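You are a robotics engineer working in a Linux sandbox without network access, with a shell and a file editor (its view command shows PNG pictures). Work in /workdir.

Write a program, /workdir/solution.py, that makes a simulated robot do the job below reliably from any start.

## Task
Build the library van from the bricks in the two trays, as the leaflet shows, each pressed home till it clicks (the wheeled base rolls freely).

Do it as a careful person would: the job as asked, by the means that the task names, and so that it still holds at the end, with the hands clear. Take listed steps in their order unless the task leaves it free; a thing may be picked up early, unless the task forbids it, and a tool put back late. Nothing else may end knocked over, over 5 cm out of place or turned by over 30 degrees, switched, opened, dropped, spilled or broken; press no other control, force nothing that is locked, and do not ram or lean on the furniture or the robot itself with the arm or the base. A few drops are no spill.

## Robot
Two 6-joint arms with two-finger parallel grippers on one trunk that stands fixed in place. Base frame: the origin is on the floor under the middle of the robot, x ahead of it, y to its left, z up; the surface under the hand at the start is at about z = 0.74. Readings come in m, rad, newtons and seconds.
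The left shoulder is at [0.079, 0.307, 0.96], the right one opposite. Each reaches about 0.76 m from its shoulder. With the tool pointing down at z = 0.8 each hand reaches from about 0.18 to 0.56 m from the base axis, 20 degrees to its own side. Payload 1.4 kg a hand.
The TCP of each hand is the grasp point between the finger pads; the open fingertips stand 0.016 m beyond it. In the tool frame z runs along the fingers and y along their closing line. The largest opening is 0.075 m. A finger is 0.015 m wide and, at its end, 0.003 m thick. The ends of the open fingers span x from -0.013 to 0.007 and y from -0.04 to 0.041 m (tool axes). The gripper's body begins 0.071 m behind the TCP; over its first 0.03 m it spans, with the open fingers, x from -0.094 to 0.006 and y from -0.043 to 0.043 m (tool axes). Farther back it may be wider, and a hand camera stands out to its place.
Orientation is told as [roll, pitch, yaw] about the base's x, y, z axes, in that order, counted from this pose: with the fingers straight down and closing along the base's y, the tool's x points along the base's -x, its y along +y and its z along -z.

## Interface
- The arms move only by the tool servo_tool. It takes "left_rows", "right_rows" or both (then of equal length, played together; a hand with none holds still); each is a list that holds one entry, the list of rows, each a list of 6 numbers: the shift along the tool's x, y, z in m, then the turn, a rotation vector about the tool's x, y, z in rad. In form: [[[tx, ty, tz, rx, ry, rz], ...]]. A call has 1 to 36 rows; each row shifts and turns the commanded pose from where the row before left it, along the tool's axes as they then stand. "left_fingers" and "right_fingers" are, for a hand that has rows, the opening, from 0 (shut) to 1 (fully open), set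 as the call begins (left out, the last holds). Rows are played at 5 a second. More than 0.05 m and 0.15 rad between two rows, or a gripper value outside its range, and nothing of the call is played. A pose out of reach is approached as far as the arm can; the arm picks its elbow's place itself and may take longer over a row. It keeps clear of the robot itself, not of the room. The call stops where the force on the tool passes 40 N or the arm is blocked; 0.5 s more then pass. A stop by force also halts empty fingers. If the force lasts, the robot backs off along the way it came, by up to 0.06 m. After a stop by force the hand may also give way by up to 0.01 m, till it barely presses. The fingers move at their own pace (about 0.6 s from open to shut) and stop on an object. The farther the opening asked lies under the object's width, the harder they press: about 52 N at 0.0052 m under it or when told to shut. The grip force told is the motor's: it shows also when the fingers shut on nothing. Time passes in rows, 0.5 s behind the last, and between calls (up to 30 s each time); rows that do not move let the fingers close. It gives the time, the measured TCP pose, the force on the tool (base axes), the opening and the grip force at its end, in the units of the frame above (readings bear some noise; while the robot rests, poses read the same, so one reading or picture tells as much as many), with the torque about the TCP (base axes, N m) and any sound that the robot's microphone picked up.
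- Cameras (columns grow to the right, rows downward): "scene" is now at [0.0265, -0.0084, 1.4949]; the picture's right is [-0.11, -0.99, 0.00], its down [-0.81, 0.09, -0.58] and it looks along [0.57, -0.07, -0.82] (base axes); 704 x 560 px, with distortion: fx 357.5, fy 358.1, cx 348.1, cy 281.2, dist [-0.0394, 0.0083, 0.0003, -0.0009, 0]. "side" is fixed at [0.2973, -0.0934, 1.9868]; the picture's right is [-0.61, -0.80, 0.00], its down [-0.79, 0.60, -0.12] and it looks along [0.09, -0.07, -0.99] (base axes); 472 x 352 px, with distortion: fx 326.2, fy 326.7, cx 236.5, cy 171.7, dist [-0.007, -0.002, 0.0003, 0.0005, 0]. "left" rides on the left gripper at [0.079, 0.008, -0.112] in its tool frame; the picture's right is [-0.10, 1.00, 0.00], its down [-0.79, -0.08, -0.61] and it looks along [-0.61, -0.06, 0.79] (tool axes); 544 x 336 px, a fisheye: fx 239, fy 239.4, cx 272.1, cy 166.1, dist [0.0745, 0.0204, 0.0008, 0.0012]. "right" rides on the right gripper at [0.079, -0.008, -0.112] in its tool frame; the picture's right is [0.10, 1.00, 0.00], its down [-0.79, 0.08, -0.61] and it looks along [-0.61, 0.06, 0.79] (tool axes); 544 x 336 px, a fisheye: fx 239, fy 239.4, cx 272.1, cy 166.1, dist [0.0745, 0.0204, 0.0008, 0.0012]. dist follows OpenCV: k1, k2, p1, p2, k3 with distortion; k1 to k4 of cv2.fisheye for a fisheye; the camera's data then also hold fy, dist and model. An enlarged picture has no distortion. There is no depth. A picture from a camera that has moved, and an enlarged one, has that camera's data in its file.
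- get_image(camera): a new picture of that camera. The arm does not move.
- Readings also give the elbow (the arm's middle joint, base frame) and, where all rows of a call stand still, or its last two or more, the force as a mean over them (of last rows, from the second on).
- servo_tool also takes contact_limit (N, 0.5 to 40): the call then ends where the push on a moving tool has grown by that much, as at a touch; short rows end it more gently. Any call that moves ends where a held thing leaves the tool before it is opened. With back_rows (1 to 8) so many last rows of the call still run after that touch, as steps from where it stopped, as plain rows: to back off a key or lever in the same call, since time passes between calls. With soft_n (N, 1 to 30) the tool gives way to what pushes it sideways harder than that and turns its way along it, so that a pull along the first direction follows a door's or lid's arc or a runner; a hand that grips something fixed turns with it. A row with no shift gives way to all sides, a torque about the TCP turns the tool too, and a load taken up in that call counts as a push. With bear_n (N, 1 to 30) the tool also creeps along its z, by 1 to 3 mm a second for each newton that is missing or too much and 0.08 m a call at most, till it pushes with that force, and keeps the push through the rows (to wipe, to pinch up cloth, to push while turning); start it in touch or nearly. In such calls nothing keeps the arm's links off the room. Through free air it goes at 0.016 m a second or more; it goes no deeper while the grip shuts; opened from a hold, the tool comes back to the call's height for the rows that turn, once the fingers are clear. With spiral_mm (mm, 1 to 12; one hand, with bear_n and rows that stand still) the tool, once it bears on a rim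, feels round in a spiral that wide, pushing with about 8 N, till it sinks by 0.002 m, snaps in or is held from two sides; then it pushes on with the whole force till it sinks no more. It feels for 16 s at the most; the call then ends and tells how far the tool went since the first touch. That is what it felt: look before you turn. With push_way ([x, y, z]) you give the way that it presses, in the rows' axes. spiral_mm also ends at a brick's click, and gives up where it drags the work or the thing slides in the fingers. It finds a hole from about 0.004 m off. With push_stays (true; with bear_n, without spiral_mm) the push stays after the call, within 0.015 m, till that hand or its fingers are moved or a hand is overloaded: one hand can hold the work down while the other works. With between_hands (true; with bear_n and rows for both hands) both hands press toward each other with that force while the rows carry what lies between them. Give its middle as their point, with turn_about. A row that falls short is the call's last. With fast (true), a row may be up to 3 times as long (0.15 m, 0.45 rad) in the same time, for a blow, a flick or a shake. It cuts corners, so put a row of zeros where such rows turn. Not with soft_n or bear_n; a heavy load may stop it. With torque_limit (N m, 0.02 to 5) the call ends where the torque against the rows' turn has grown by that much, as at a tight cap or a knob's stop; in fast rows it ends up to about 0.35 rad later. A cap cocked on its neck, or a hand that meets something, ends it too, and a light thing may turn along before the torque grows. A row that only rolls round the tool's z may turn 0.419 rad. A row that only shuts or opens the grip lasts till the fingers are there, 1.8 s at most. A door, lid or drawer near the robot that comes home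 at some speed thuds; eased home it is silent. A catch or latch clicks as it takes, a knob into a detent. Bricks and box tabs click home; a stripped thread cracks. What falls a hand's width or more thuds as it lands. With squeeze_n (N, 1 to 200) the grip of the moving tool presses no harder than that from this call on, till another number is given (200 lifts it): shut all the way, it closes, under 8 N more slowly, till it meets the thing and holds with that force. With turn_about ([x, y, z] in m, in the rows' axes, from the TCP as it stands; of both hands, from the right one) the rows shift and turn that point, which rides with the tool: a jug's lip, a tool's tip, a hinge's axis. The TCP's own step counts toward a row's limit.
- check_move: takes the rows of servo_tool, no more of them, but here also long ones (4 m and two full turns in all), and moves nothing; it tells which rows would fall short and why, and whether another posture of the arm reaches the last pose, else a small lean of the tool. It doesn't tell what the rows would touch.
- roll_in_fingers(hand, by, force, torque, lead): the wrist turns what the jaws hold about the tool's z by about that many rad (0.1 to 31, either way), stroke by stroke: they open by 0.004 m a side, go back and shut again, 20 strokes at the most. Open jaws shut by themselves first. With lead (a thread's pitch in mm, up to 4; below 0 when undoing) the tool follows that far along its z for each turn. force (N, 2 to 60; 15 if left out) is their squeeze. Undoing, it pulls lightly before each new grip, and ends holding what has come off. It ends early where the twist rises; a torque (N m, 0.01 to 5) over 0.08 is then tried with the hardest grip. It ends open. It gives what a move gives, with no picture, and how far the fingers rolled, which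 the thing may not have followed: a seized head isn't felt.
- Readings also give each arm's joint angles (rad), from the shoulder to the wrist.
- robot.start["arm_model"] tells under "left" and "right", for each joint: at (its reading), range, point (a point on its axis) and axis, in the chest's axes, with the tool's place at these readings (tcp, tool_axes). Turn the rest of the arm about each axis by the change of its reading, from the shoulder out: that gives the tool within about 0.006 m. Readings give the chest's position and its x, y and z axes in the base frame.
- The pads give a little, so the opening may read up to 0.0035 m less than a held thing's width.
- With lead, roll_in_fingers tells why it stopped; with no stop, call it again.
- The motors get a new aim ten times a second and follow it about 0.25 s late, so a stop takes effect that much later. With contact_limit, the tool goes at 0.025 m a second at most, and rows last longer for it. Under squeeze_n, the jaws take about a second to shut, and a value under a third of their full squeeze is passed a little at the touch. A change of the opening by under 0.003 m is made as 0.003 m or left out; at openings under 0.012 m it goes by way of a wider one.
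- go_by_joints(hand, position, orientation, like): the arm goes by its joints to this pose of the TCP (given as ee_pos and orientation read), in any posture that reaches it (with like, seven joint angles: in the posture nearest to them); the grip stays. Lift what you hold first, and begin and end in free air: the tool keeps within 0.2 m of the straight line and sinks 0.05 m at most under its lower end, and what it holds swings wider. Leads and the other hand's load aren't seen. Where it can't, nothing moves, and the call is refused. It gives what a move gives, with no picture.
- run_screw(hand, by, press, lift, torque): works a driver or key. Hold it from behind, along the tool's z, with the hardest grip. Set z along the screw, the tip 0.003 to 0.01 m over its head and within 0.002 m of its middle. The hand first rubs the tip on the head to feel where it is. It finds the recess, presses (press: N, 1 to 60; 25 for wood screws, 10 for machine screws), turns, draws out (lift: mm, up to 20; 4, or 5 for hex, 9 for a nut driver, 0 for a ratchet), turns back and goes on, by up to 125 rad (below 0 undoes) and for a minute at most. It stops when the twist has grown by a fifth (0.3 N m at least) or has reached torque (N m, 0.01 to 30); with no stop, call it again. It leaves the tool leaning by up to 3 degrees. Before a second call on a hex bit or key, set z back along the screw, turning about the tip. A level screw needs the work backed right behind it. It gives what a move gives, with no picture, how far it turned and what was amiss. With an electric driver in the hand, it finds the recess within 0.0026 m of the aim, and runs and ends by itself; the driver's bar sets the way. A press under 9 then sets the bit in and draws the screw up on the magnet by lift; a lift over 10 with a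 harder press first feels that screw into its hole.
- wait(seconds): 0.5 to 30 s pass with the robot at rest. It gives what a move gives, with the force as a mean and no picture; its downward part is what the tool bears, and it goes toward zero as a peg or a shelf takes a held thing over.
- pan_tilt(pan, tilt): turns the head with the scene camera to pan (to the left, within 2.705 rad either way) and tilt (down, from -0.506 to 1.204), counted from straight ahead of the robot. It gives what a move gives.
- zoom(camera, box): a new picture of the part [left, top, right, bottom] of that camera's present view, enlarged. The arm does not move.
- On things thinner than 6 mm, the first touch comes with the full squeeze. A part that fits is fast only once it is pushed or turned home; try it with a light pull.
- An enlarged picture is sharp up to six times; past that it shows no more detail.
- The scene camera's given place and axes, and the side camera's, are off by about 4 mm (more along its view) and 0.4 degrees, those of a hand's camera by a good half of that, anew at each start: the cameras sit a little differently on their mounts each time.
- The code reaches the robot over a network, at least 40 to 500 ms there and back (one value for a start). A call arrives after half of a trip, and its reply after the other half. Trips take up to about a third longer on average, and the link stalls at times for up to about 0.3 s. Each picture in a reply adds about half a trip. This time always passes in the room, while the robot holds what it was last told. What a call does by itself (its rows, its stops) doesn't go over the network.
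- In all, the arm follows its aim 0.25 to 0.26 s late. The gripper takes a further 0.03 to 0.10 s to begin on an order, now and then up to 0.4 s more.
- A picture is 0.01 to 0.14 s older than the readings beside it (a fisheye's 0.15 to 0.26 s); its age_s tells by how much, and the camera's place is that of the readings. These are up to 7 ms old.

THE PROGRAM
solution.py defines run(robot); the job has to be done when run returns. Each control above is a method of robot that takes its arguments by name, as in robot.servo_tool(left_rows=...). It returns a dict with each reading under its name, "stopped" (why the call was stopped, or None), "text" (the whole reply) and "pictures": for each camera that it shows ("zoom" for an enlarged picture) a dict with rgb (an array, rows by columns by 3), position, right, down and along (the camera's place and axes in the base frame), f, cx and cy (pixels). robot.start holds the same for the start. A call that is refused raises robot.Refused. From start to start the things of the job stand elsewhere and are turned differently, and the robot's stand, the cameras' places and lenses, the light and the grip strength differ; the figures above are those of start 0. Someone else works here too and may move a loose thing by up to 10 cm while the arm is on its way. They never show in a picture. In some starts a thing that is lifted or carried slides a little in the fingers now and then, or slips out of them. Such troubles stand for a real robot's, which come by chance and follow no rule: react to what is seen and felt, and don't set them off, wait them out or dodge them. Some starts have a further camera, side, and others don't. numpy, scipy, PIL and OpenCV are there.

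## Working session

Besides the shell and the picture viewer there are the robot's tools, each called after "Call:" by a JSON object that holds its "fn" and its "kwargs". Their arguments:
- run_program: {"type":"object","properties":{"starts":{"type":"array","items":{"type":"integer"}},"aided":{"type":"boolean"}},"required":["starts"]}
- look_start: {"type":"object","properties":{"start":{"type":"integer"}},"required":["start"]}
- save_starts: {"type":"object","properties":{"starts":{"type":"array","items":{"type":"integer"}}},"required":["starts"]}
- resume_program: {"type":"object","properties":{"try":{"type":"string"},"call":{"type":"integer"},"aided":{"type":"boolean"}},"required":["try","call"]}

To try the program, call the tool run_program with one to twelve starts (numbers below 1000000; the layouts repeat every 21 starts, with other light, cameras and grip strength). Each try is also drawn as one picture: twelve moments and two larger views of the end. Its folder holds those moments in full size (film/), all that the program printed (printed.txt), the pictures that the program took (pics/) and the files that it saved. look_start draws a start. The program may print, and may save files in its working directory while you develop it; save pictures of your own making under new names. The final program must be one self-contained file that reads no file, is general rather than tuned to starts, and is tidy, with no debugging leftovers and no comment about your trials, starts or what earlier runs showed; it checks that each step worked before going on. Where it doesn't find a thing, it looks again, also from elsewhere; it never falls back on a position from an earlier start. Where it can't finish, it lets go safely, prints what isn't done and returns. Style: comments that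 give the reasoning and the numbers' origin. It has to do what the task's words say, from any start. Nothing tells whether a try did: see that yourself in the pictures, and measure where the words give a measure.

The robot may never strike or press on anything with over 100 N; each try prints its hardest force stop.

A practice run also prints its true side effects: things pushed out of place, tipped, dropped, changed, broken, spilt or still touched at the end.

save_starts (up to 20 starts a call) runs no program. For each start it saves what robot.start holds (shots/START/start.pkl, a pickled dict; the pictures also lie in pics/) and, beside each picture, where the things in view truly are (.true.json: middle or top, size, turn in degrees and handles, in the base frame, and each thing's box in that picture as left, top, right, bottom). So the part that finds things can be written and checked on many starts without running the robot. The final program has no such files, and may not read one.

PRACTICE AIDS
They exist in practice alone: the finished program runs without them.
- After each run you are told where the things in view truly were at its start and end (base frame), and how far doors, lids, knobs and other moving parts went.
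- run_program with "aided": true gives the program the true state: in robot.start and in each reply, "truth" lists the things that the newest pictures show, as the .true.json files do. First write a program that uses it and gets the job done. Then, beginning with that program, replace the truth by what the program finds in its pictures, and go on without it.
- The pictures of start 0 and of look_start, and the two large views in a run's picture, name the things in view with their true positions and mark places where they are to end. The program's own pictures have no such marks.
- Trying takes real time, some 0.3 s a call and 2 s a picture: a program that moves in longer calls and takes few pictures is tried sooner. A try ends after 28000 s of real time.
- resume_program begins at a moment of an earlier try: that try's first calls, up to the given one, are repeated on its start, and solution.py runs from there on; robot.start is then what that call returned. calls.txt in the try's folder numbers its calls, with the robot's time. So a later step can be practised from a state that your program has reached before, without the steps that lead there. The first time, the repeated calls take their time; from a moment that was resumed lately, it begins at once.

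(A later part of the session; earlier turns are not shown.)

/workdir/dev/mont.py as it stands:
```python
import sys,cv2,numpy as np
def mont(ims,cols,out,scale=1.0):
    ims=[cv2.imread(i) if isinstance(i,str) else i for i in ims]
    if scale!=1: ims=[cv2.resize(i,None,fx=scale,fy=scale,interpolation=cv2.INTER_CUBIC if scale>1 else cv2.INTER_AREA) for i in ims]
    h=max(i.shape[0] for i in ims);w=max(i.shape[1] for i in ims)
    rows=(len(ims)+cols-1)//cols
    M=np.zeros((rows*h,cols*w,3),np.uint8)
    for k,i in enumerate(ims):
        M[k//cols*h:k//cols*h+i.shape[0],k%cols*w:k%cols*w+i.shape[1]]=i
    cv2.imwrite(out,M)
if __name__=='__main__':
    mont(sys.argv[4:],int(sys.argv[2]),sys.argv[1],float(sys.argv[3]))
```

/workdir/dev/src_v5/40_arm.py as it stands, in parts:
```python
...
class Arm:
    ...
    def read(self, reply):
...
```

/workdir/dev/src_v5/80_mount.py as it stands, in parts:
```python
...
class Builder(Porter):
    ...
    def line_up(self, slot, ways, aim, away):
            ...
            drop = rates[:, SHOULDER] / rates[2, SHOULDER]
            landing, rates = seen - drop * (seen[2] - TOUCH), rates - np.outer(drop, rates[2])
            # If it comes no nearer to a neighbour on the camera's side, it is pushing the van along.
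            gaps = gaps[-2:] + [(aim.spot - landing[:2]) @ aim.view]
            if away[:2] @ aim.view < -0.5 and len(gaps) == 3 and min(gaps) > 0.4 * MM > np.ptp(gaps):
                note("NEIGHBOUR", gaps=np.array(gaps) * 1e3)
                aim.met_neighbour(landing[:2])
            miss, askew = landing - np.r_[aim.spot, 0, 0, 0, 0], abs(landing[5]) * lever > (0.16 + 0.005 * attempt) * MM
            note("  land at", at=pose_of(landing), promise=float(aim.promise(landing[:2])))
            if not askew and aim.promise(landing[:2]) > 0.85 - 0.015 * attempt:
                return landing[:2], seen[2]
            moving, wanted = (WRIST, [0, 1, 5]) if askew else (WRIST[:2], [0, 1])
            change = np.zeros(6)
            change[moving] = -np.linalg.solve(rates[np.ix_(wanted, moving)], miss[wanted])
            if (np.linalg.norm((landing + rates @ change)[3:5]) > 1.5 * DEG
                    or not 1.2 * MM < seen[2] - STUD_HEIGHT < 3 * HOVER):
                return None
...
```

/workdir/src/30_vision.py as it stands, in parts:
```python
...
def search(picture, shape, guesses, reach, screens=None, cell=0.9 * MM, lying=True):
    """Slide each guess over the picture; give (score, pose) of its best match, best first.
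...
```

View /tmp/m.png

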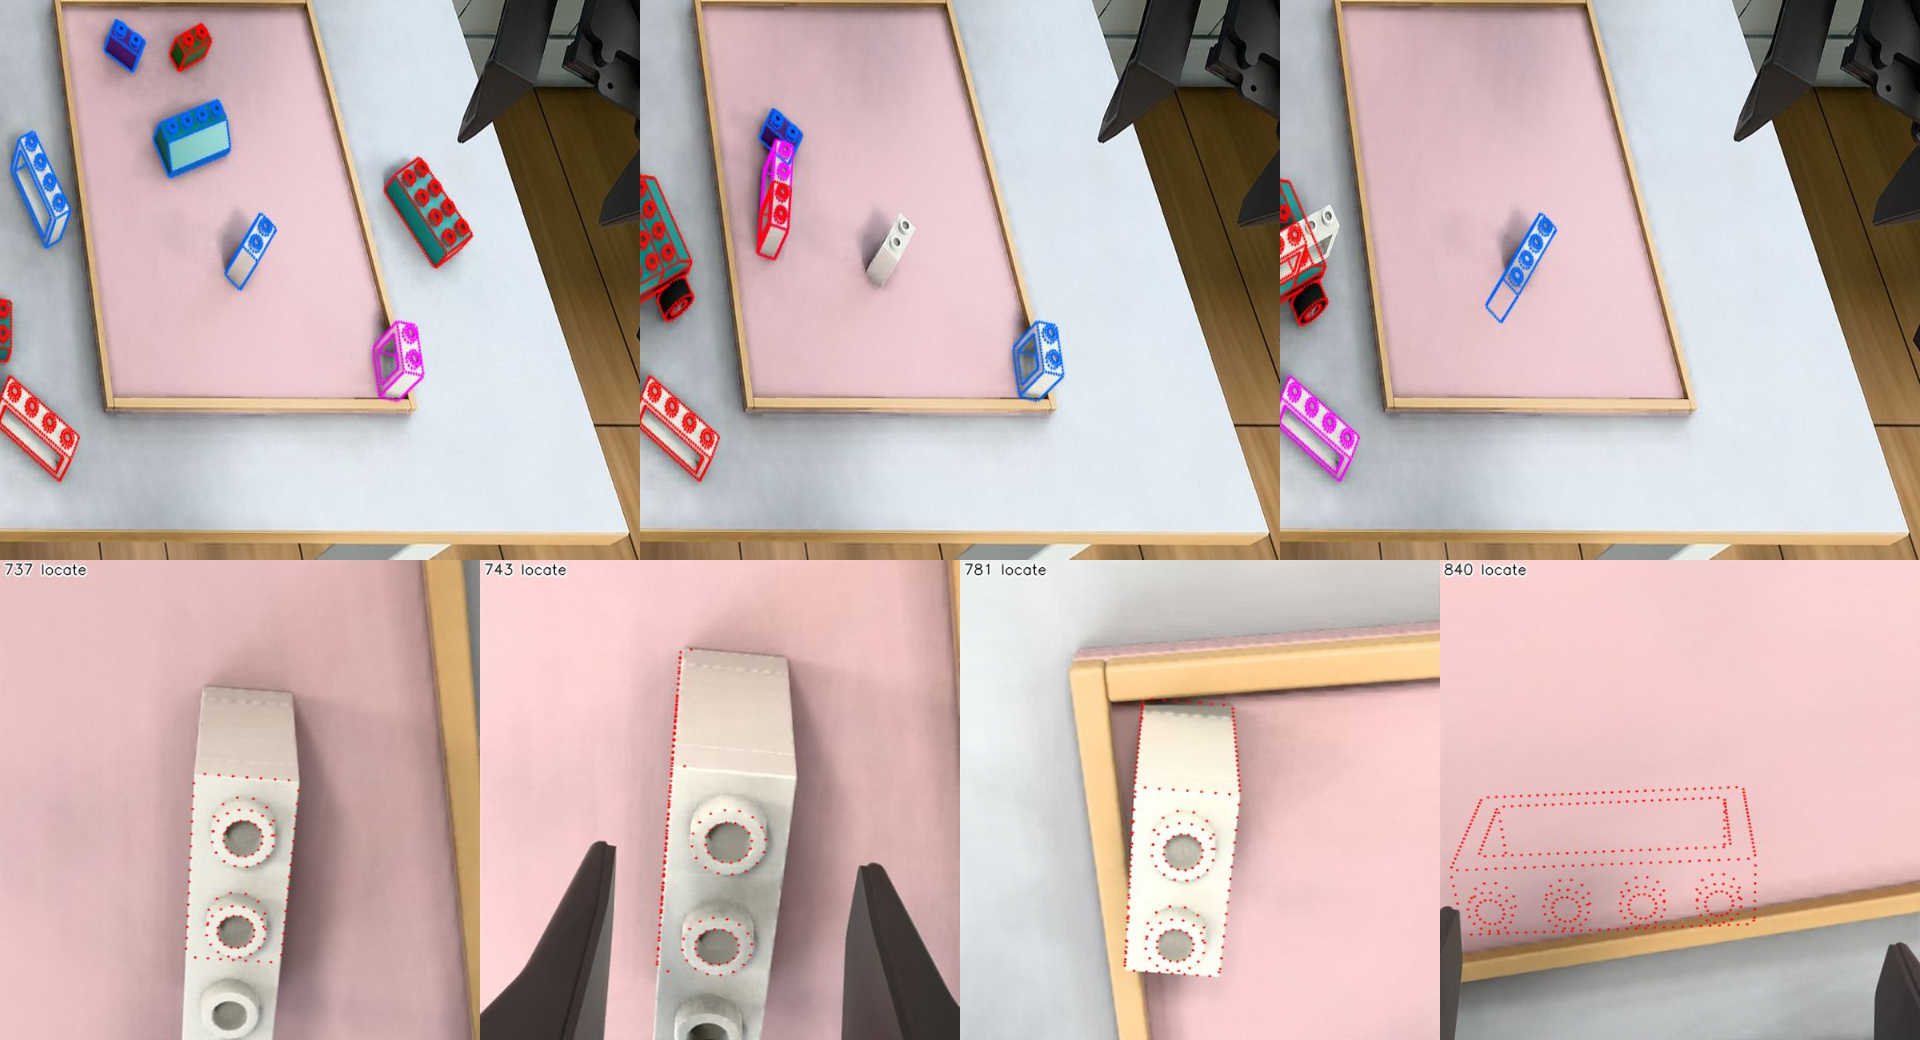

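```bash
cd /workdir && f(){ awk -v a=$2 -v b=$3 '$1>=a && $1<=b' runs/032_start$1/notes.txt | sed 's/scores=/s=/; s/promise=/p=/; s/hand=//; s/part=//' | cut -c1-160; }; echo 101; f 101 2388 2403; for s in 90 91 84 94; do echo == $s; grep -E "TROUBLE|STOPPED|PULL" runs/032_start$s/notes.txt | cut -c1-130; done
```

```text
101
2388 FINISH slot=white plate 3x4 at (1.5, 0) at=[-16.0 16.0 26.8 0.0 180.0 0.0] opening=0
2388 travel right route=1 room=2.95
2390 locate right black base score=0.434 miss=[-37.5 -0.4 -0.7 -0.0 -0.1 -2.1]
2390   over miss=[-2.73 -38.3 -22]
2392 locate right black base score=0.467 miss=[-20.7 0.3 -0.1 0.1 0.0 -0.1]
2392   over miss=[-2.56 -19.5 -22]
2394 locate right black base score=0.462 miss=[-20.7 0.1 -0.6 -0.0 -0.0 -0.1]
2394   over miss=[-2.5 -19.7 -22]
2396 locate right black base score=0.458 miss=[-21.7 -1.3 -1.1 -0.2 -0.1 0.2]
2396   over miss=[-2.41 -19.9 -21.9]
2400 STOPPED why=stopped in row 7 (right hand): the force on the tool passed its limit at 50 N (the readings are from after the stop); the commanded pose is now
2400   press n=27 force=[1.1 0.8 5.9]
2403 LATCHED left=2
== 90
150 STOPPED why=stopped in row 6 (left hand): the force on the tool passed its limit at 43 N (the readings are from after the stop
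150 TROUBLE what=the left arm was stopped: stopped in row 6 (left hand): the force on the tool passed its limit at 43 N (the readi
248 PULL hand=left part=teal brick 2x4 beyond=0.008 tilt=48
293 STOPPED why=stopped in row 6 (left hand): the held thing left the tool; the commanded pose is now the measured one
293 TROUBLE what=the left arm was stopped: stopped in row 6 (left hand): the held thing left the tool; the commanded pose is now t
660 TROUBLE what=the purple brick 1x2 has to be taken in another way
1282 STOPPED why=stopped in row 9 (left hand): the force on the tool passed its limit at 40 N (the readings are from after the sto
== 91
57 STOPPED why=stopped in row 7 (right hand): the held thing left the tool; the commanded pose is now the measured one
57 TROUBLE what=the right arm was stopped: stopped in row 7 (right hand): the held thing left the tool; the commanded pose is now 
58 TROUBLE what=the black base is not in the fingers
== 84
54 TROUBLE what=the black base does not sit in the fingers as it should
83 TROUBLE what=the black base does not sit in the fingers as it should
115 STOPPED why=stopped in row 7 (right hand): the held thing left the tool; the commanded pose is now the measured one
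115 TROUBLE what=the right arm was stopped: stopped in row 7 (right hand): the held thing left the tool; the commanded pose is now
== 94
243 PULL hand=left part=teal slope 2x4 beyond=0.008 tilt=40
255 PULL hand=left part=teal slope 2x4 beyond=0.008 tilt=40
267 PULL hand=left part=teal slope 2x4 beyond=0.008 tilt=40
494 TROUBLE what=the yellow brick 1x2 has slid too far in the fingers
1357 TROUBLE what=the orange round 1x1 is not where it was
```

```bash
cd /workdir && cat > dev/n.sh <<'EOF'
#!/bin/bash
awk -v a=$2 -v b=$3 '$1>=a && $1<=b' /workdir/runs/$1/notes.txt | sed 's/scores=/s=/; s/promise=/p=/; s/hand=//; s/part=//' | grep -v ' ck real' | cut -c1-${4:-150}
EOF
chmod +x dev/n.sh; dev/n.sh 032_start101 2372 2390; echo; dev/n.sh 032_start90 136 152; echo; dev/n.sh 032_start84 44 58;  dev/n.sh 032_start84 104 116; d=runs/032_start101/fits; e=runs/032_start84/fits; python dev/mont.py /tmp/m.png 4 0.8 $d/2390.jpg $d/2392.jpg $d/2394.jpg $d/2396.jpg $e/0054.jpg $e/0083.jpg $(ls $e/011[0-4].jpg | tail -1) $(ls runs/032_start90/fits/014*.jpg | tail -1)
```

```text
2374 FINISH slot=white plate 3x4 at (1.5, 0) at=[16.0 -8.0 26.8 0.0 180.0 0.0] opening=0.013
2374 travel right route=1 room=2.85
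2376 locate right black base score=0.458 miss=[-3.0 0.4 -0.8 -0.0 0.1 0.2]
2376   over miss=[0.0769 -5.82 -23.2]
2378 locate right black base score=0.452 miss=[3.2 -0.2 0.5 0.1 -0.0 -0.4]
2378   over miss=[-0.975 4.22 -11.3]
2380 locate right black base score=0.448 miss=[0.6 -0.4 0.3 -0.0 0.0 -0.0]
2380   over miss=[-0.0125 0.599 -9.2]
2383   press n=27 force=[-2.7 -0.8 28.1]
2384   press n=30 force=[-0.6 -0.6 29.1]
2385   press n=33 force=[2.8 1.9 33.9]
2388 FINISH slot=white plate 3x4 at (1.5, 0) at=[-16.0 16.0 26.8 0.0 180.0 0.0] opening=0
2388 travel right route=1 room=2.95
2390 locate right black base score=0.434 miss=[-37.5 -0.4 -0.7 -0.0 -0.1 -2.1]
2390   over miss=[-2.73 -38.3 -22]

138 locate right teal brick 2x4 score=0.525 miss=[-0.4 -1.7 7.1 -2.3 0.1 -1.8]
138 PICK left teal brick 2x4 cost=0.15 reach=0.293
138 travel right route=2 room=19.6
139 travel left route=1 room=26
141 locate left teal brick 2x4 score=0.425 miss=[-5.0 1.4 1.0 0.4 0.1 -1.7]
143 locate left teal brick 2x4 score=0.39 miss=[0.2 -1.0 -0.2 -0.1 -0.2 0.1]
143   above miss=[1.9 0.1 -27.3 0.0 0.4 -0.1] room=4.5
145 locate left teal brick 2x4 score=0.396 miss=[-0.6 0.4 -0.0 0.1 0.0 -0.1]
145   above miss=[-0.4 -0.8 -27.1 0.4 -0.0 -0.2] room=4.5
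146   at grip miss=[1.4 -3.1 -13.9 1.1 0.6 -0.2] force=[-3.3 1.4 11.5]
147   at grip miss=[2.7 -4.3 -12.9 1.4 1.3 0.8] force=[-7 2.3 19.5]
148   at grip miss=[1.5 -5.0 -12.7 1.0 1.6 0.9] force=[-10.5 3.3 27.5]
149   at grip miss=[2.2 -3.4 -9.3 0.0 2.0 0.9] force=[-9.7 4 32.5]
150 STOPPED why=stopped in row 6 (left hand): the force on the tool passed its limit at 43 N (the readings are from after the stop); the commanded pos
150 TROUBLE what=the left arm was stopped: stopped in row 6 (left hand): the force on the tool passed its limit at 43 N (the readings are from after t
152 travel left route=1 room=26

46 locate right purple brick 1x2 score=0.581 miss=[-0.6 0.7 1.0 -0.0 0.0 0.1]
46 PICK right black base cost=4.1 reach=0.591
46 travel right route=2 room=18.3
48 locate right black base score=0.486 miss=[3.0 -0.2 -0.0 -0.2 0.3 1.0]
50 locate right black base score=0.439 miss=[0.8 1.3 -0.8 0.1 -0.1 0.1]
50   above miss=[-1.1 0.3 -26.6 -0.2 -0.3 0.2] room=5.77
51   at grip miss=[-1.3 3.4 -1.8 -0.5 -0.4 0.2] force=[-1.6 -0.5 -1]
52   shut miss=[-1.3 3.4 -1.8 -0.5 -0.4 0.2] force=[4.8 0.3 0.1] opening=0.0624
54 hold score=0.148 miss=[-2.0 11.4 4.9 20.1 0.8 -0.3] opening=0.0624 hold=[-5.1 0.0 31.6 178.5 -0.0 23.0]
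54 TROUBLE what=the black base does not sit in the fingers as it should
55 PUT right black base at=[625.3 -91.1 740.3 -13.9 -15.3 94.0]
55 travel right route=1 room=11
57 hold score=0.118 miss=[-3.4 3.3 -4.5 4.2 0.4 -0.1] opening=0.0624 hold=[-5.1 0.0 31.6 178.5 -0.0 23.0]
58   down miss=[0.4 2.4 -0.6 -0.4 0.0 -0.1] force=[-3.6 -0.9 -1]
104 locate right black base score=0.434 miss=[-4.7 0.3 0.8 -0.2 -0.1 -0.3]
104   above miss=[-2.3 1.3 -21.7 -0.4 -0.0 -0.2] room=5.77
106 locate right black base score=0.446 miss=[0.4 0.7 -0.1 0.1 -0.0 -0.0]
106   above miss=[-1.1 -3.7 -26.7 0.2 -0.0 -0.5] room=5.77
108 locate right black base score=0.441 miss=[-0.2 -0.7 0.4 -0.1 -0.0 0.1]
108   above miss=[2.6 1.0 -25.2 -0.1 0.0 0.2] room=5.77
110 locate right black base score=0.435 miss=[1.6 -0.1 -0.2 -0.0 0.0 0.1]
110   above miss=[2.1 1.5 -26.8 -0.1 -0.0 0.1] room=5.77
112 locate right black base score=0.435 miss=[-0.9 0.9 -0.8 0.1 -0.0 -0.0]
112   above miss=[0.3 0.6 -24.7 -0.2 -0.0 -0.1] room=5.77
113   at grip miss=[0.8 1.0 -1.3 0.0 -0.0 0.1] force=[-5.7 -0.7 0]
114   shut miss=[0.8 1.1 -1.3 0.0 -0.0 0.1] force=[-5.1 -1.2 -0.7] opening=0.0627
115 STOPPED why=stopped in row 7 (right hand): the held thing left the tool; the commanded pose is now the measured one
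115 TROUBLE what=the right arm was stopped: stopped in row 7 (right hand): the held thing left the tool; the commanded pose is now the measured one
```

View /tmp/m.png

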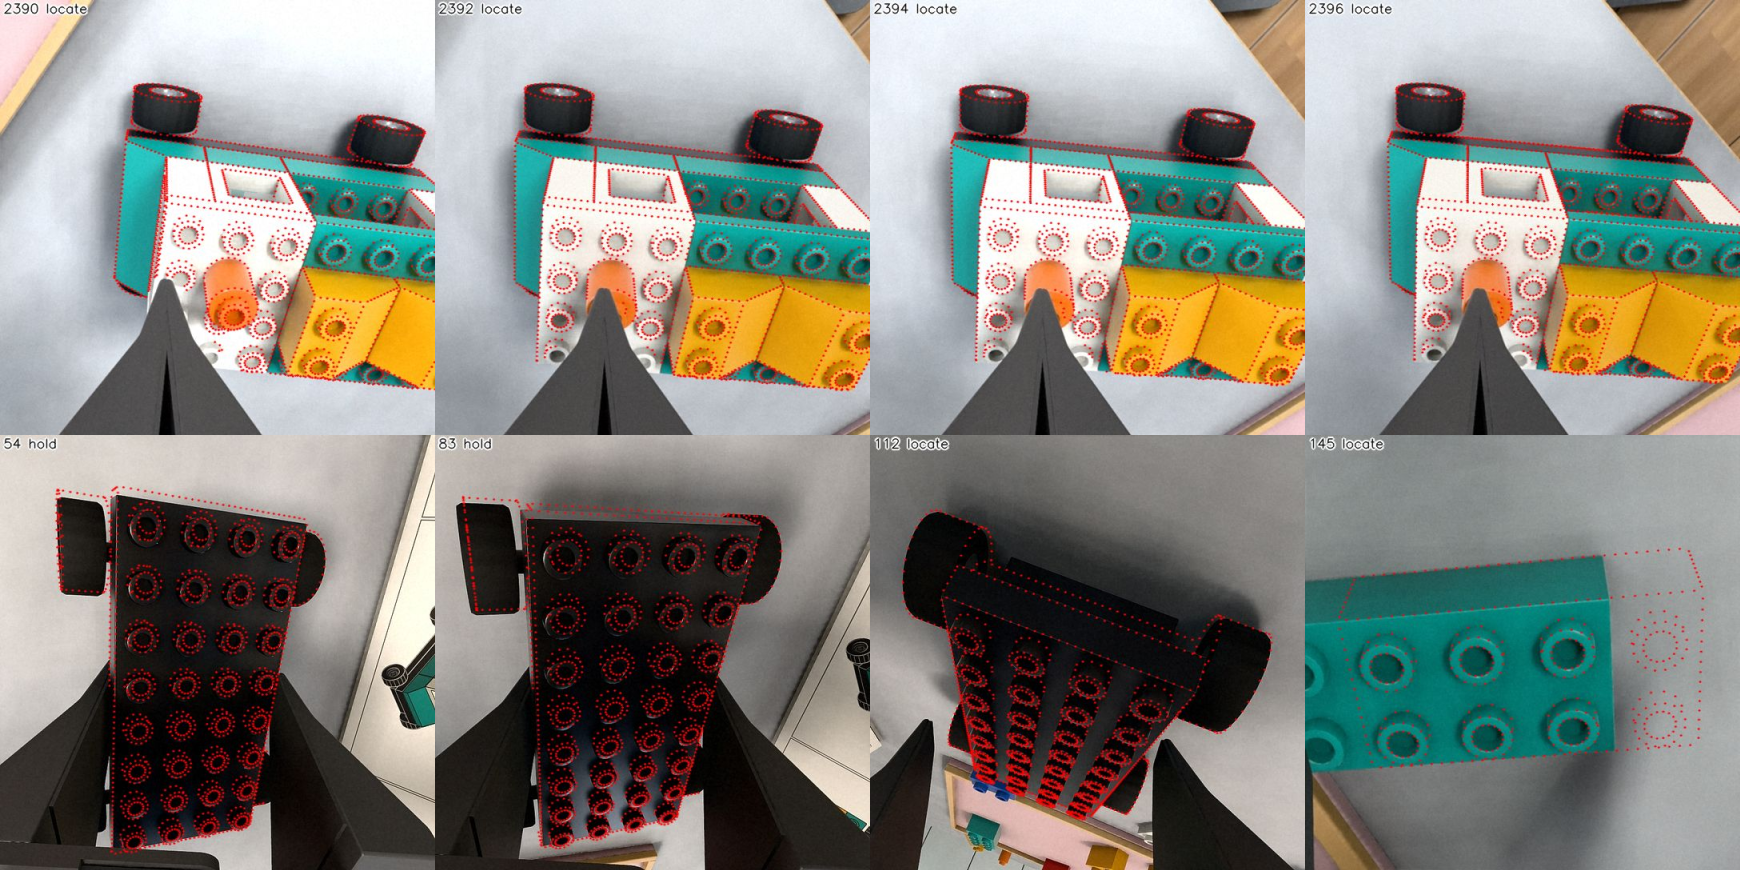

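```bash
cd /workdir && python - <<'EOF'
import glob,re
for d in sorted(glob.glob('runs/02[89]*')+glob.glob('runs/03*')):
    try: L=open(d+'/notes.txt').read().split('\n')
    except: continue
    for i,l in enumerate(L):
        if 'PICK' in l and 'black base' in l:
            o=d[5:]+' '+l.split()[0]+' '+' '.join(l.split()[-2:])
            for m in L[i+1:i+45]:
                w=m.split()
                if not w or w[1]=='PICK': break
                if w[1]=='shut': o+=' shut'+re.search(r'\[[^]]*\]',m)[0][:14]+'] '+w[-1][8:]
                if w[1]=='hold': o+=' H'+w[2][6:]+re.search(r'\[[^]]*\]',m)[0]
                if w[1]=='hold' and 'hold=' not in o: o+=' hold='+m.split('hold=')[1]
                if w[1]=='TROUBLE': o+=' !!'+m[-60:-30];break
            print(o)
EOF
dev/n.sh 032_start91 44 60
```

```text
029_start27 46 cost=0.5 reach=0.534 shut[-0.6 1.3 2.8 ] 0.063 H0.295[0.7 1.6 -1.7 -0.2 0.1 0.1] hold=[-7.0 0.0 31.0 -0.0 165.1 -0.0] H0.31[-0.0 0.1 -0.1 0.1 -0.0 0.0]
029_start29 67 cost=1.17 reach=0.6 shut[1.3 -1.0 0.3 ] 0.0631 H0.379[0.9 -0.1 -0.6 -0.2 -0.2 0.2] hold=[12.5 -0.0 29.5 -171.8 -0.0 53.8] H0.373[-0.0 0.0 -0.0 0.0 0.0 -0.0]
029_start42 44 cost=3.6 reach=0.581 shut[-2.6 0.5 -0.8] 0.0623 H0.372[-2.0 9.5 2.6 18.3 0.1 -0.0] hold=[1.6 0.0 29.4 180.0 -0.0 -0.1] H0.384[0.0 0.0 0.0 0.0 0.0 -0.0]
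029_start44 34 cost=0.5 reach=0.497 shut[1.6 2.0 2.0 -] 0.063 H0.362[0.4 -0.0 -0.2 -0.1 0.1 0.4] hold=[3.9 0.0 32.4 0.0 -165.2 0.0] H0.288[0.0 -0.0 -0.1 -0.1 0.1 0.0]
029_start52 46 cost=0.5 reach=0.534 shut[0.6 -0.3 -0.4] 0.063 H0.37[0.2 -0.0 -0.4 0.1 0.1 -0.1] hold=[5.0 -0.0 34.8 -0.0 -165.1 -0.0] H0.331[-0.0 -0.0 -0.1 -0.1 0.1 -0.0]
029_start53 77 cost=0.833 reach=0.546 shut[1.8 -0.8 1.4 ] 0.0629 H0.372[-1.0 0.6 0.0 0.1 -0.1 -0.1] hold=[7.8 0.0 31.2 175.9 0.0 -38.0] H0.356[0.0 0.0 0.0 0.1 -0.0 -0.0]
029_start54 62 cost=3.6 reach=0.607 shut[0.5 1.6 -2.1 ] 0.0624 H0.423[-0.2 9.1 1.5 18.9 -0.0 0.1] hold=[-1.5 0.0 30.9 180.0 -0.0 -0.1] H0.419[0.0 0.0 0.0 0.0 0.0 -0.0]
029_start56 65 cost=0.5 reach=0.551 shut[-0.3 0.3 -1.2] 0.0629 H0.264[0.3 0.1 0.8 0.1 -0.1 0.2] hold=[-7.4 0.0 35.0 178.5 0.0 23.5] H0.288[-0.0 0.0 0.1 -0.0 0.1 -0.0]
029_start56 853 cost=0 reach=0.443 shut[-0.3 -0.8 0.9] 0.0631 H0.297[-2.3 0.4 -1.1 0.5 0.2 -0.3] hold=[-0.6 -0.0 34.3 -0.0 -179.9 -0.0] H0.288[-0.0 -0.1 -0.0 -0.1 0.0 0.0] !!880 TROUBLE what=the 
029_start56 892 cost=0 reach=0.363 shut[-0.1 -1.2 0.1] 0.0629 H0.254[-0.4 -0.1 0.0 -0.3 0.1 -0.5] hold=[-1.0 -0.0 35.1 -180.0 0.0 -0.2] H0.253[0.1 -0.0 -0.2 -0.1 -0.2 -0.0] !!914 TROUBLE what=the 
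029_start56 926 cost=0 reach=0.351 shut[-0.9 -2.2 -0.] 0.0631 H0.26[0.2 -0.3 0.4 -0.5 0.8 -0.6] hold=[-0.0 -0.0 36.1 -180.0 0.0 0.4] H0.256[0.1 -0.0 -0.2 -0.0 -0.2 0.0] !!948 TROUBLE what=the 
029_start56 960 cost=0 reach=0.363 !! after the stop); the commande
029_start56 977 cost=0.5 reach=0.363 !!8 TROUBLE what=the right hand 
029_start58 65 cost=0.5 reach=0.543 shut[-1.5 -0.6 -2.] 0.0628 H0.322[-0.9 0.3 -3.7 0.5 0.6 -1.1] hold=[7.3 -0.0 37.1 -0.0 -164.9 -0.0] H0.34[-0.0 -0.0 0.1 -0.0 0.0 -0.0]
029_start61 62 cost=0.5 reach=0.513 shut[1.4 0.8 1.8 -] 0.063 H0.347[-0.8 -0.9 -0.7 -0.2 0.1 -0.2] hold=[4.1 0.0 32.6 -0.0 -165.3 0.0] H0.334[0.0 0.0 -0.0 -0.0 -0.0 -0.0]
030_start29 46 cost=3.17 reach=0.604 shut[-0.6 2.1 1.0 ] 0.0635 H0.35[0.6 5.0 0.1 10.5 -0.1 -0.3] hold=[11.5 0.0 24.3 171.6 0.0 -54.3] H0.343[0.0 -0.0 0.1 0.1 0.1 0.1]
031_start64 48 cost=0.5 reach=0.499 shut[-0.7 0.9 0.1 ] 0.0629 H0.425[-0.1 0.3 -1.3 0.4 0.1 0.1] hold=[6.5 0.0 34.3 178.4 -0.0 -23.9] H0.341[0.1 0.1 0.0 0.2 -0.0 -0.0]
031_start65 30 cost=0.5 reach=0.501 shut[-0.2 0.2 1.0 ] 0.0629 H0.394[1.8 0.1 -0.1 0.2 -0.2 0.2] hold=[5.9 -0.0 33.3 0.0 -164.9 -0.0] H0.313[-0.0 0.0 -0.1 -0.1 0.1 0.0]
031_start66 30 cost=1.17 reach=0.541 shut[1.2 0.2 -1.5 ] 0.063 H0.338[-0.3 -0.1 0.4 -0.3 0.0 -0.1] hold=[12.7 -0.0 31.2 -171.7 0.0 54.1] H0.363[-0.0 -0.0 0.1 -0.1 0.1 -0.1]
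031_start67 46 cost=0.833 reach=0.534 shut[2.5 0.9 2.1 0] 0.0629 H0.411[0.9 -0.1 -1.3 -0.2 -0.1 -0.1] hold=[7.1 -0.0 30.5 -175.9 0.0 38.1] H0.407[0.0 0.0 0.0 0.1 -0.0 -0.0]
031_start68 70 cost=1.17 reach=0.596 !!72 TROUBLE what=the 
031_start68 84 cost=1.17 reach=0.596 !!86 TROUBLE what=the 
031_start68 98 cost=1.17 reach=0.596 !!100 TROUBLE what=the 
031_start68 112 cost=1.17 reach=0.596 !!114 TROUBLE what=the 
031_start68 126 cost=1.17 reach=0.596 !!128 TROUBLE what=the 
031_start68 140 cost=1.17 reach=0.596 !!142 TROUBLE what=the 
031_start69 51 cost=0.5 reach=0.533 shut[0.1 0.2 0.6 -] 0.0631 H0.315[0.3 -0.1 -0.4 -0.4 0.1 0.1] hold=[-7.8 0.0 33.2 0.0 165.0 -0.0] !!ng left the tool; the commande
031_start71 30 cost=1.17 reach=0.598 shut[0.3 -0.5 0.5 ] 0.0629 H0.389[-0.9 0.1 0.8 0.2 0.1 0.4] hold=[13.5 0.0 29.2 171.8 0.0 -53.7] H0.34[-0.1 0.0 -0.0 0.1 -0.1 -0.1]
031_start73 48 cost=0.833 reach=0.539 shut[1.1 0.4 -0.1 ] 0.0628 H0.318[-0.6 0.1 -0.3 0.4 0.2 0.4] hold=[8.7 -0.0 32.7 0.0 -155.2 -0.0] H0.279[0.1 0.0 -0.1 0.0 0.1 0.0]
031_start75 62 cost=3.6 reach=0.597 shut[-0.6 -0.8 -1.] 0.0622 H0.398[-0.5 8.8 0.1 18.1 0.0 0.1] hold=[-0.4 0.0 29.7 180.0 -0.0 -0.0] H0.431[-0.0 0.0 -0.0 0.0 0.0 0.0]
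031_start75 362 cost=0 reach=0.401 shut[0.5 0.1 -0.4 ] 0.063 H0.398[-0.0 -0.2 -0.5 -0.2 0.1 -0.0] hold=[-1.8 0.0 35.5 0.0 179.5 -0.0] H0.436[0.1 0.0 0.1 0.1 -0.1 -0.0]
031_start77 69 cost=2.5 reach=0.552 shut[-1.5 -2.0 -0.] 0.063 H0.368[-1.7 4.8 0.3 10.0 -0.1 0.4] hold=[-4.4 0.0 28.2 178.5 -0.0 23.0] H0.383[-0.0 0.0 0.0 0.1 0.0 -0.0]
032_start101 28 cost=0.5 reach=0.494 shut[0.1 -0.1 -0.9] 0.063 H0.382[-1.0 -0.1 0.6 -0.2 0.1 -0.4] hold=[5.6 -0.0 35.3 -178.4 0.0 23.6] H0.372[-0.0 -0.0 0.0 0.0 -0.0 -0.0]
032_start101 727 cost=0 reach=0.357 shut[0.8 1.9 -0.8 ] 0.063 H0.472[0.1 -0.2 -0.3 -0.4 0.0 -0.3] hold=[-1.6 0.0 36.0 -0.0 -179.6 0.0] H0.471[0.0 -0.0 0.0 0.0 -0.0 0.0]
032_start102 47 cost=0.833 reach=0.54 shut[2.5 -1.8 0.6 ] 0.063 H0.363[0.3 0.0 -0.5 -0.0 -0.1 0.0] hold=[7.2 -0.0 32.0 -175.9 -0.0 38.2] H0.334[-0.1 0.0 -0.1 0.1 -0.0 -0.0]
032_start103 68 cost=0.833 reach=0.521 shut[-0.5 -0.2 -0.] 0.0629 H0.425[1.0 0.3 0.4 0.2 -0.2 -0.1] hold=[10.5 -0.0 33.2 -0.0 -154.9 -0.0] H0.419[0.0 0.1 0.0 0.1 0.0 0.0]
032_start103 1170 cost=0 reach=0.37 shut[0.5 0.2 -0.7 ] 0.0633 H0.254[-0.0 -0.4 0.3 -0.3 0.1 -0.1] hold=[-1.4 -0.0 35.9 -180.0 0.0 0.3] H0.268[-0.0 0.0 0.1 -0.0 0.1 -0.1] !!1187 TROUBLE what=the 
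032_start84 46 cost=4.1 reach=0.591 shut[-1.3 3.4 -1.8] 0.0624 H0.148[-2.0 11.4 4.9 20.1 0.8 -0.3] hold=[-5.1 0.0 31.6 178.5 -0.0 23.0] !!what=the black base does not s
032_start84 71 cost=3.6 reach=0.595 shut[-0.7 -0.9 0.1] 0.0624 H0.142[-2.6 10.5 1.9 18.8 1.3 -0.7] hold=[-0.3 0.0 28.1 180.0 -0.0 -0.3] !!what=the black base does not s
032_start84 100 cost=4.77 reach=0.594 shut[0.8 1.1 -1.3 ] 0.0627 !!ng left the tool; the commande
032_start84 127 cost=5.2 reach=0.601 shut[2.2 3.8 -2.4 ] 0.0632 H0.416[0.2 12.0 1.5 19.1 -0.4 3.3] hold=[20.4 0.0 32.2 180.0 -0.0 1.0] H0.448[-0.0 0.0 -0.0 0.0 0.0 -0.0]
032_start89 62 cost=1.17 reach=0.591 shut[-0.8 -1.2 0.1] 0.0627 H0.371[0.3 0.2 -0.4 0.4 0.1 0.2] hold=[14.7 -0.0 29.6 0.0 -145.0 -0.0] H0.321[0.1 0.0 -0.0 0.1 0.0 -0.0]
032_start90 47 cost=0.5 reach=0.535 shut[-0.4 -0.7 -0.] 0.0628 H0.271[0.6 0.2 -0.1 0.1 0.0 -0.3] hold=[-7.3 0.0 34.2 0.0 164.9 0.0] H0.272[-0.0 0.1 -0.1 0.1 -0.1 0.1]
032_start91 46 cost=0 reach=0.505 shut[-0.6 0.1 -0.9] 0.0628 !!ng left the tool; the commande
032_start91 70 cost=0.5 reach=0.503 shut[0.7 1.1 0.8 -] 0.0628 H0.272[-1.5 -0.1 -0.5 -0.2 0.2 -0.1] hold=[-8.4 0.0 33.0 -0.0 165.0 -0.0] H0.303[0.6 -0.0 -4.7 0.1 -2.2 0.0]
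032_start93 65 cost=0.833 reach=0.501 shut[2.9 1.7 -0.1 ] 0.0628 H0.372[-0.2 0.0 -1.2 0.1 -0.1 -0.5] hold=[6.8 0.0 32.7 175.8 -0.0 -38.5] H0.355[-0.0 -0.0 -0.0 -0.1 -0.0 -0.1]
032_start94 51 cost=0.833 reach=0.524 shut[0.8 -1.7 -0.3] 0.0628 H0.383[0.7 2.8 0.4 0.5 -0.0 0.2] hold=[9.3 -0.0 32.9 0.0 -154.8 -0.0] H0.322[0.2 -0.0 -0.1 -0.0 0.1 -0.1]
032_start96 62 cost=3.6 reach=0.607 shut[-0.9 2.3 1.3 ] 0.0622 H0.375[-0.8 8.0 1.5 18.5 0.0 0.1] hold=[-0.2 0.0 27.9 180.0 0.0 0.1] H0.414[-0.0 0.0 0.0 0.0 0.0 -0.0]
032_start97 63 cost=0 reach=0.499 shut[1.0 -0.7 -1.8] 0.0628 H0.308[-0.2 0.1 -0.1 0.2 -0.0 0.1] hold=[-2.1 -0.0 37.0 -0.0 179.8 0.0] H0.412[0.0 -0.0 0.1 0.1 -0.0 0.0]
032_start99 66 cost=1.17 reach=0.549 shut[0.3 1.2 -0.6 ] 0.063 H0.326[0.2 0.5 0.1 -0.2 -0.0 -0.0] hold=[13.6 -0.0 30.3 -171.7 0.0 54.2] H0.289[-0.1 0.0 -0.0 0.0 0.1 -0.0]
46 locate right purple brick 1x2 score=0.666 miss=[0.1 1.3 -0.6 0.1 -0.2 0.2]
46 PICK right black base cost=0 reach=0.505
46 travel right route=1 room=26
49 locate right black base score=0.4 miss=[-1.2 -7.6 0.7 -0.7 -0.1 1.7]
51 locate right black base score=0.385 miss=[-0.8 2.2 -0.6 0.3 -0.2 -0.1]
51   above miss=[1.5 -2.3 -24.4 0.2 0.4 0.1] room=5.7
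53 locate right black base score=0.38 miss=[0.1 -0.0 0.3 -0.1 -0.0 -0.1]
53   above miss=[1.4 0.6 -25.6 0.2 0.1 0.0] room=5.7
54   at grip miss=[1.8 -2.1 -2.9 0.6 0.1 0.0] force=[0.6 -0.9 0.5]
55   at grip miss=[-0.6 1.4 0.1 -0.3 -0.0 -0.2] force=[-4.9 -3.8 0.1]
56   shut miss=[-0.6 0.1 -0.9 -0.1 -0.0 -0.1] force=[1.6 1.1 0.6] opening=0.0628
57 STOPPED why=stopped in row 7 (right hand): the held thing left the tool; the commanded pose is now the measured one
57 TROUBLE what=the right arm was stopped: stopped in row 7 (right hand): the held thing left the tool; the commanded pose is now the measured one
58 TROUBLE what=the black base is not in the fingers
60 travel right route=1 room=26
```

```bash
cd /workdir && python - <<'EOF'
import glob,re,numpy as np
rows=[]
for d in sorted(glob.glob('runs/029*')+glob.glob('runs/03*')):
    L=open(d+'/notes.txt').read().split('\n')
    for i,l in enumerate(L):
        if 'PICK' in l and 'black base' not in l:
            cost=float(re.search(r'cost=(\S+)',l)[1]);kind=' '.join(l.split('part=')[1].split()[1:3])
            o=d[5:]+' '+l.split()[0]+' '+kind+' %.2f'%cost;op=None
            for m in L[i+1:i+45]:
                w=m.split()
                if not w or w[1]=='PICK': break
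                if w[1]=='shut': op=float(w[-1][8:]);o+=' %.4f'%op;rows.append((kind,op))
                if w[1]=='hold':
                    v=np.array(re.search(r'\[([^]]*)\]',m)[1].split(),float)
                    if cost>=2 and 'plate 2x4' not in kind or abs(v[3:]).max()>3 or cost>3: print(o,'H'+w[2][6:],v)
                    break
for k in sorted({k for k,_ in rows}): print(k,sorted({round(o*1e3) for a,o in rows if a==k}))
EOF
```

```text
029_start27 113 brick 2x4 1.50 0.0627 H0.529 [-0.7 -0.8 -6.2 18.5 -0.4  0.3]
029_start27 202 brick 2x4 4.18 0.0308 H0.435 [ 4.1 -1.5  0.1 -0.2  0.   0.7]
029_start27 809 brick 1x2 1.50 0.0308 H0.558 [-0.4 -1.7 -3.  17.4  0.5  0.1]
029_start27 1191 window 1x4 1.07 0.0736 H0.0588 [-3.1  5.5 16.4 21.   2.5  1.1]
029_start42 771 window 1x4 0.00 0.0149 H0.425 [ 0.  -1.2  0.1 -3.1  0.  -0. ]
029_start42 992 plate 3x4 2.00 0.0629 H0.431 [ 0.7  0.1 -0.5  0.1 -0.1 -0.2]
029_start42 1095 slope 2x2 4.03 0.0307 H0.414 [ 0.6  1.3  0.6 -1.4 -0.6 -1.7]
029_start42 1193 round 1x1 0.15 0.0146 H0.439 [ 0.1  0.4 -0.2 -0.8  0.6 42.7]
029_start52 292 slope 2x4 1.50 0.0630 H0.66 [  5.4   1.   11.8  -2.1 -17.7   0.7]
029_start53 1001 plate 3x4 2.00 0.0629 H0.462 [-0.5 -0.3 -0.5 -0.2  0.2 -0. ]
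029_start54 856 plate 2x4 2.03 0.0308 H0.529 [-10.2  -1.4 -10.5  -0.4  15.4  -2.7]
029_start58 367 brick 1x2 4.18 0.0148 H0.519 [-0.5  0.3 -0.  -0.5  6.8  0.4]
029_start58 1112 plate 3x4 2.00 0.0628 H0.438 [ 0.   0.8 -1.   0.1 -0.2  0.1]
029_start61 1058 plate 3x4 2.00 0.0628 H0.446 [-0.7 -0.6 -0.4 -0.3 -0.4  0.1]
029_start61 1257 round 1x1 0.15 0.0147 H0.41 [-0.6 -0.6 -0.2 -0.  -0.3 44.3]
031_start64 165 brick 2x4 1.50 0.0627 H0.52 [-0.4  0.4 -4.9 19.   0.1  0.1]
031_start64 396 brick 1x2 3.50 0.0312 H0.514 [-0.9 -1.4  0.7 17.8  2.9  0.7]
031_start64 1025 plate 3x4 2.00 0.0627 H0.444 [ 0.  -0.3 -0.8 -0.   0.  -0.2]
031_start65 177 brick 2x4 2.03 0.0627 H0.413 [-0.2  5.2 -3.6 16.9  0.3  0.2]
031_start65 546 brick 1x2 1.50 0.0308 H0.525 [ 0.3 -2.4 -4.  18.6  0.1 -0.6]
031_start65 1104 plate 2x4 2.85 0.0629 H0.43 [ 0.1  0.3 -4.5  3.1 -0.  -0.1]
031_start65 1161 plate 3x4 2.00 0.0628 H0.43 [ 0.  -0.3 -1.5 -0.3  0.  -0.3]
031_start65 1273 round 1x1 0.15 0.0143 H0.414 [ 0.6 -0.  -1.3  0.   0.2 28.5]
031_start66 1080 plate 3x4 2.00 0.0626 H0.434 [ 0.2 -0.9 -0.5 -0.3  0.   0.1]
031_start66 1175 round 1x1 0.15 0.0143 H0.452 [  0.1  -0.2  -1.6  -0.4   0.3 -44.5]
031_start67 995 plate 3x4 2.00 0.0628 H0.481 [-0.1  0.1 -0.4  0.3 -0.1 -0.1]
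031_start67 1093 round 1x1 0.15 0.0146 H0.429 [-0.1  1.8 -0.2  0.6 -0.2 30. ]
031_start71 462 brick 1x2 2.68 0.0306 H0.528 [ 0.1  0.1 -0.3 -0.2 -0.2 -0. ]
031_start71 961 window 1x4 7.24 0.0148 H0.464 [-5.5 -0.9  0.2 -1.4 -2.7  1.1]
031_start71 1184 plate 3x4 2.00 0.0629 H0.475 [ 0.1  0.4 -1.   0.  -0.2  0.1]
031_start71 1288 round 1x1 0.15 0.0141 H0.466 [-0.1 -0.9  0.2 -0.1  0.3 31.1]
031_start73 179 brick 2x4 2.00 0.0642 H0.523 [-2.7 -0.9  1.  -0.3  9.5 -0.1]
031_start73 256 slope 2x4 7.60 0.0308 H0.372 [-2.   2.3 -5.3  9.6 -0.3 -2.8]
031_start73 496 brick 1x2 1.50 0.0308 H0.48 [ 0.2 -2.4 -2.5 17.1 -0.2  0.1]
031_start73 637 brick 1x2 5.64 0.0314 H0.535 [ 1.  -5.7 -1.9 18.8 -5.   1.2]
031_start73 1444 plate 3x4 2.00 0.0628 H0.446 [ 0.1  1.4 -0.1  0.3 -0.  -0.1]
031_start73 1535 round 1x1 1.50 0.0146 H0.458 [ 0.1  0.9 -0.2 -0.5 -0.1 14.9]
031_start73 1631 slope 2x2 4.03 0.0308 H0.448 [-0.1  2.2 -1.6  0.5  0.6  1.1]
031_start77 1065 plate 3x4 2.00 0.0627 H0.427 [ 0.   0.2 -0.8  0.2 -0.3 -0.1]
032_start101 1486 plate 3x4 2.00 0.0627 H0.468 [ 0.1 -0.3 -1.  -0.4 -0.  -0.1]
032_start101 1590 round 1x1 0.83 0.0146 H0.443 [ 0.9 -0.1 -1.   0.3  0.7 14.3]
032_start101 1614 round 1x1 0.15 0.0143 H0.476 [ 0.7 -0.2 -0.3  0.   0.2 43.4]
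032_start102 1226 plate 3x4 2.00 0.0627 H0.456 [-0.  -0.4 -0.5  0.4  0.1  0.1]
032_start102 1353 round 1x1 1.17 0.0144 H0.434 [-0.1 -0.2 -0.8  0.1  2.2 14.2]
032_start84 1044 plate 3x4 2.00 0.0627 H0.439 [ 1.9  0.1  0.   0.2  0.  -0. ]
032_start84 1064 plate 3x4 2.00 0.0627 H0.473 [ 1.9  1.  -0.5  0.2 -0.1  0.6]
032_start84 1183 round 1x1 0.83 0.0146 H0.398 [ 0.   1.7 -1.7 -2.   1.  44.5]
032_start89 149 brick 2x4 1.50 0.0627 H0.42 [ 0.   4.4 -5.8  9.8  0.1  0.4]
032_start89 904 plate 3x4 2.00 0.0627 H0.476 [ 0.1 -0.5 -0.3 -0.1 -0.2 -0. ]
032_start89 987 round 1x1 0.15 0.0144 H0.434 [ -0.   -0.2  -0.2  -0.1   0.2 -14.4]
032_start90 30 round 1x1 0.00 0.0143 H0.439 [-0.1 -0.3  0.9 -0.1  0.4 15.2]
032_start90 260 brick 2x4 5.07 0.0315 H0.31 [-4.9  1.1 -0.7  0.5 -1.9 -0. ]
032_start90 1238 plate 3x4 2.00 0.0628 H0.488 [ 0.1  0.  -0.6 -0.3 -0.2  0.1]
032_start91 393 brick 1x2 2.50 0.0322 H0.548 [ 1.3  1.9 -2.4  0.4 -5.2 -0.7]
032_start91 1104 plate 3x4 2.00 0.0628 H0.45 [-0.   0.6 -0.8  0.2 -0.2  0.2]
032_start91 1194 round 1x1 0.00 0.0143 H0.393 [  0.1   1.1  -0.2   0.2  -0.1 -14.8]
032_start93 1016 plate 3x4 2.00 0.0628 H0.48 [-0.   0.8 -0.5  0.3  0.1 -0.2]
032_start94 167 brick 2x4 2.53 0.0644 H0.52 [-1.9  1.   0.2 -0.4 10.8 -0.1]
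032_start94 668 brick 1x2 5.64 0.0312 H0.532 [-0.2  1.   3.   9.3  1.1 -2. ]
032_start94 1270 plate 3x4 2.00 0.0624 H0.448 [-2.6  0.  -0.4  0.2  0.2 -0.3]
032_start94 1416 slope 2x2 4.03 0.0304 H0.47 [ 2.7  0.7 -0.   0.2  0.7  0.3]
032_start96 1032 plate 3x4 2.00 0.0628 H0.429 [-0.9 -0.2 -0.2  0.1 -0.3  0.3]
032_start96 1133 round 1x1 0.00 0.0143 H0.463 [-0.1 -1.5 -0.3 -0.7  0.6 14.7]
032_start96 1151 round 1x1 0.15 0.0143 H0.484 [  1.1  -0.2   0.1  -0.3  -0.5 -17.5]
032_start96 1182 slope 2x2 2.00 0.0320 H0.385 [-0.4 -0.5 -1.4 -2.2 -0.8 -0.3]
032_start97 1081 plate 3x4 2.00 0.0627 H0.51 [-0.  -0.1 -1.3  0.2  0.  -0. ]
032_start97 1188 round 1x1 0.15 0.0143 H0.454 [-0.8 -0.2  0.1 -0.2  0.5 28.7]
032_start99 134 brick 2x4 3.05 0.0626 H0.481 [ 0.6  0.3 -0.1  0.1  0.1  0. ]
032_start99 1030 plate 3x4 2.00 0.0626 H0.494 [-0.6 -0.  -0.4 -0.1  0.1 -0.1]
032_start99 1130 round 1x1 1.17 0.0143 H0.449 [-0.  -0.9 -1.  -0.4  1.9 15.4]
032_start99 1146 round 1x1 0.15 0.0143 H0.505 [ 0.7 -0.8 -0.6 -0.5 -0.7 14.7]
brick 1x2 [8, 14, 15, 30, 31, 32]
brick 2x4 [30, 31, 32, 62, 63, 64]
plate 2x4 [24, 30, 31, 62, 63]
plate 3x4 [46, 47, 62, 63]
round 1x1 [14, 15]
slope 2x2 [30, 31, 32]
slope 2x4 [31, 62, 63]
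window 1x2 [14, 15, 31]
window 1x4 [0, 14, 15, 31, 62, 63, 74]
```

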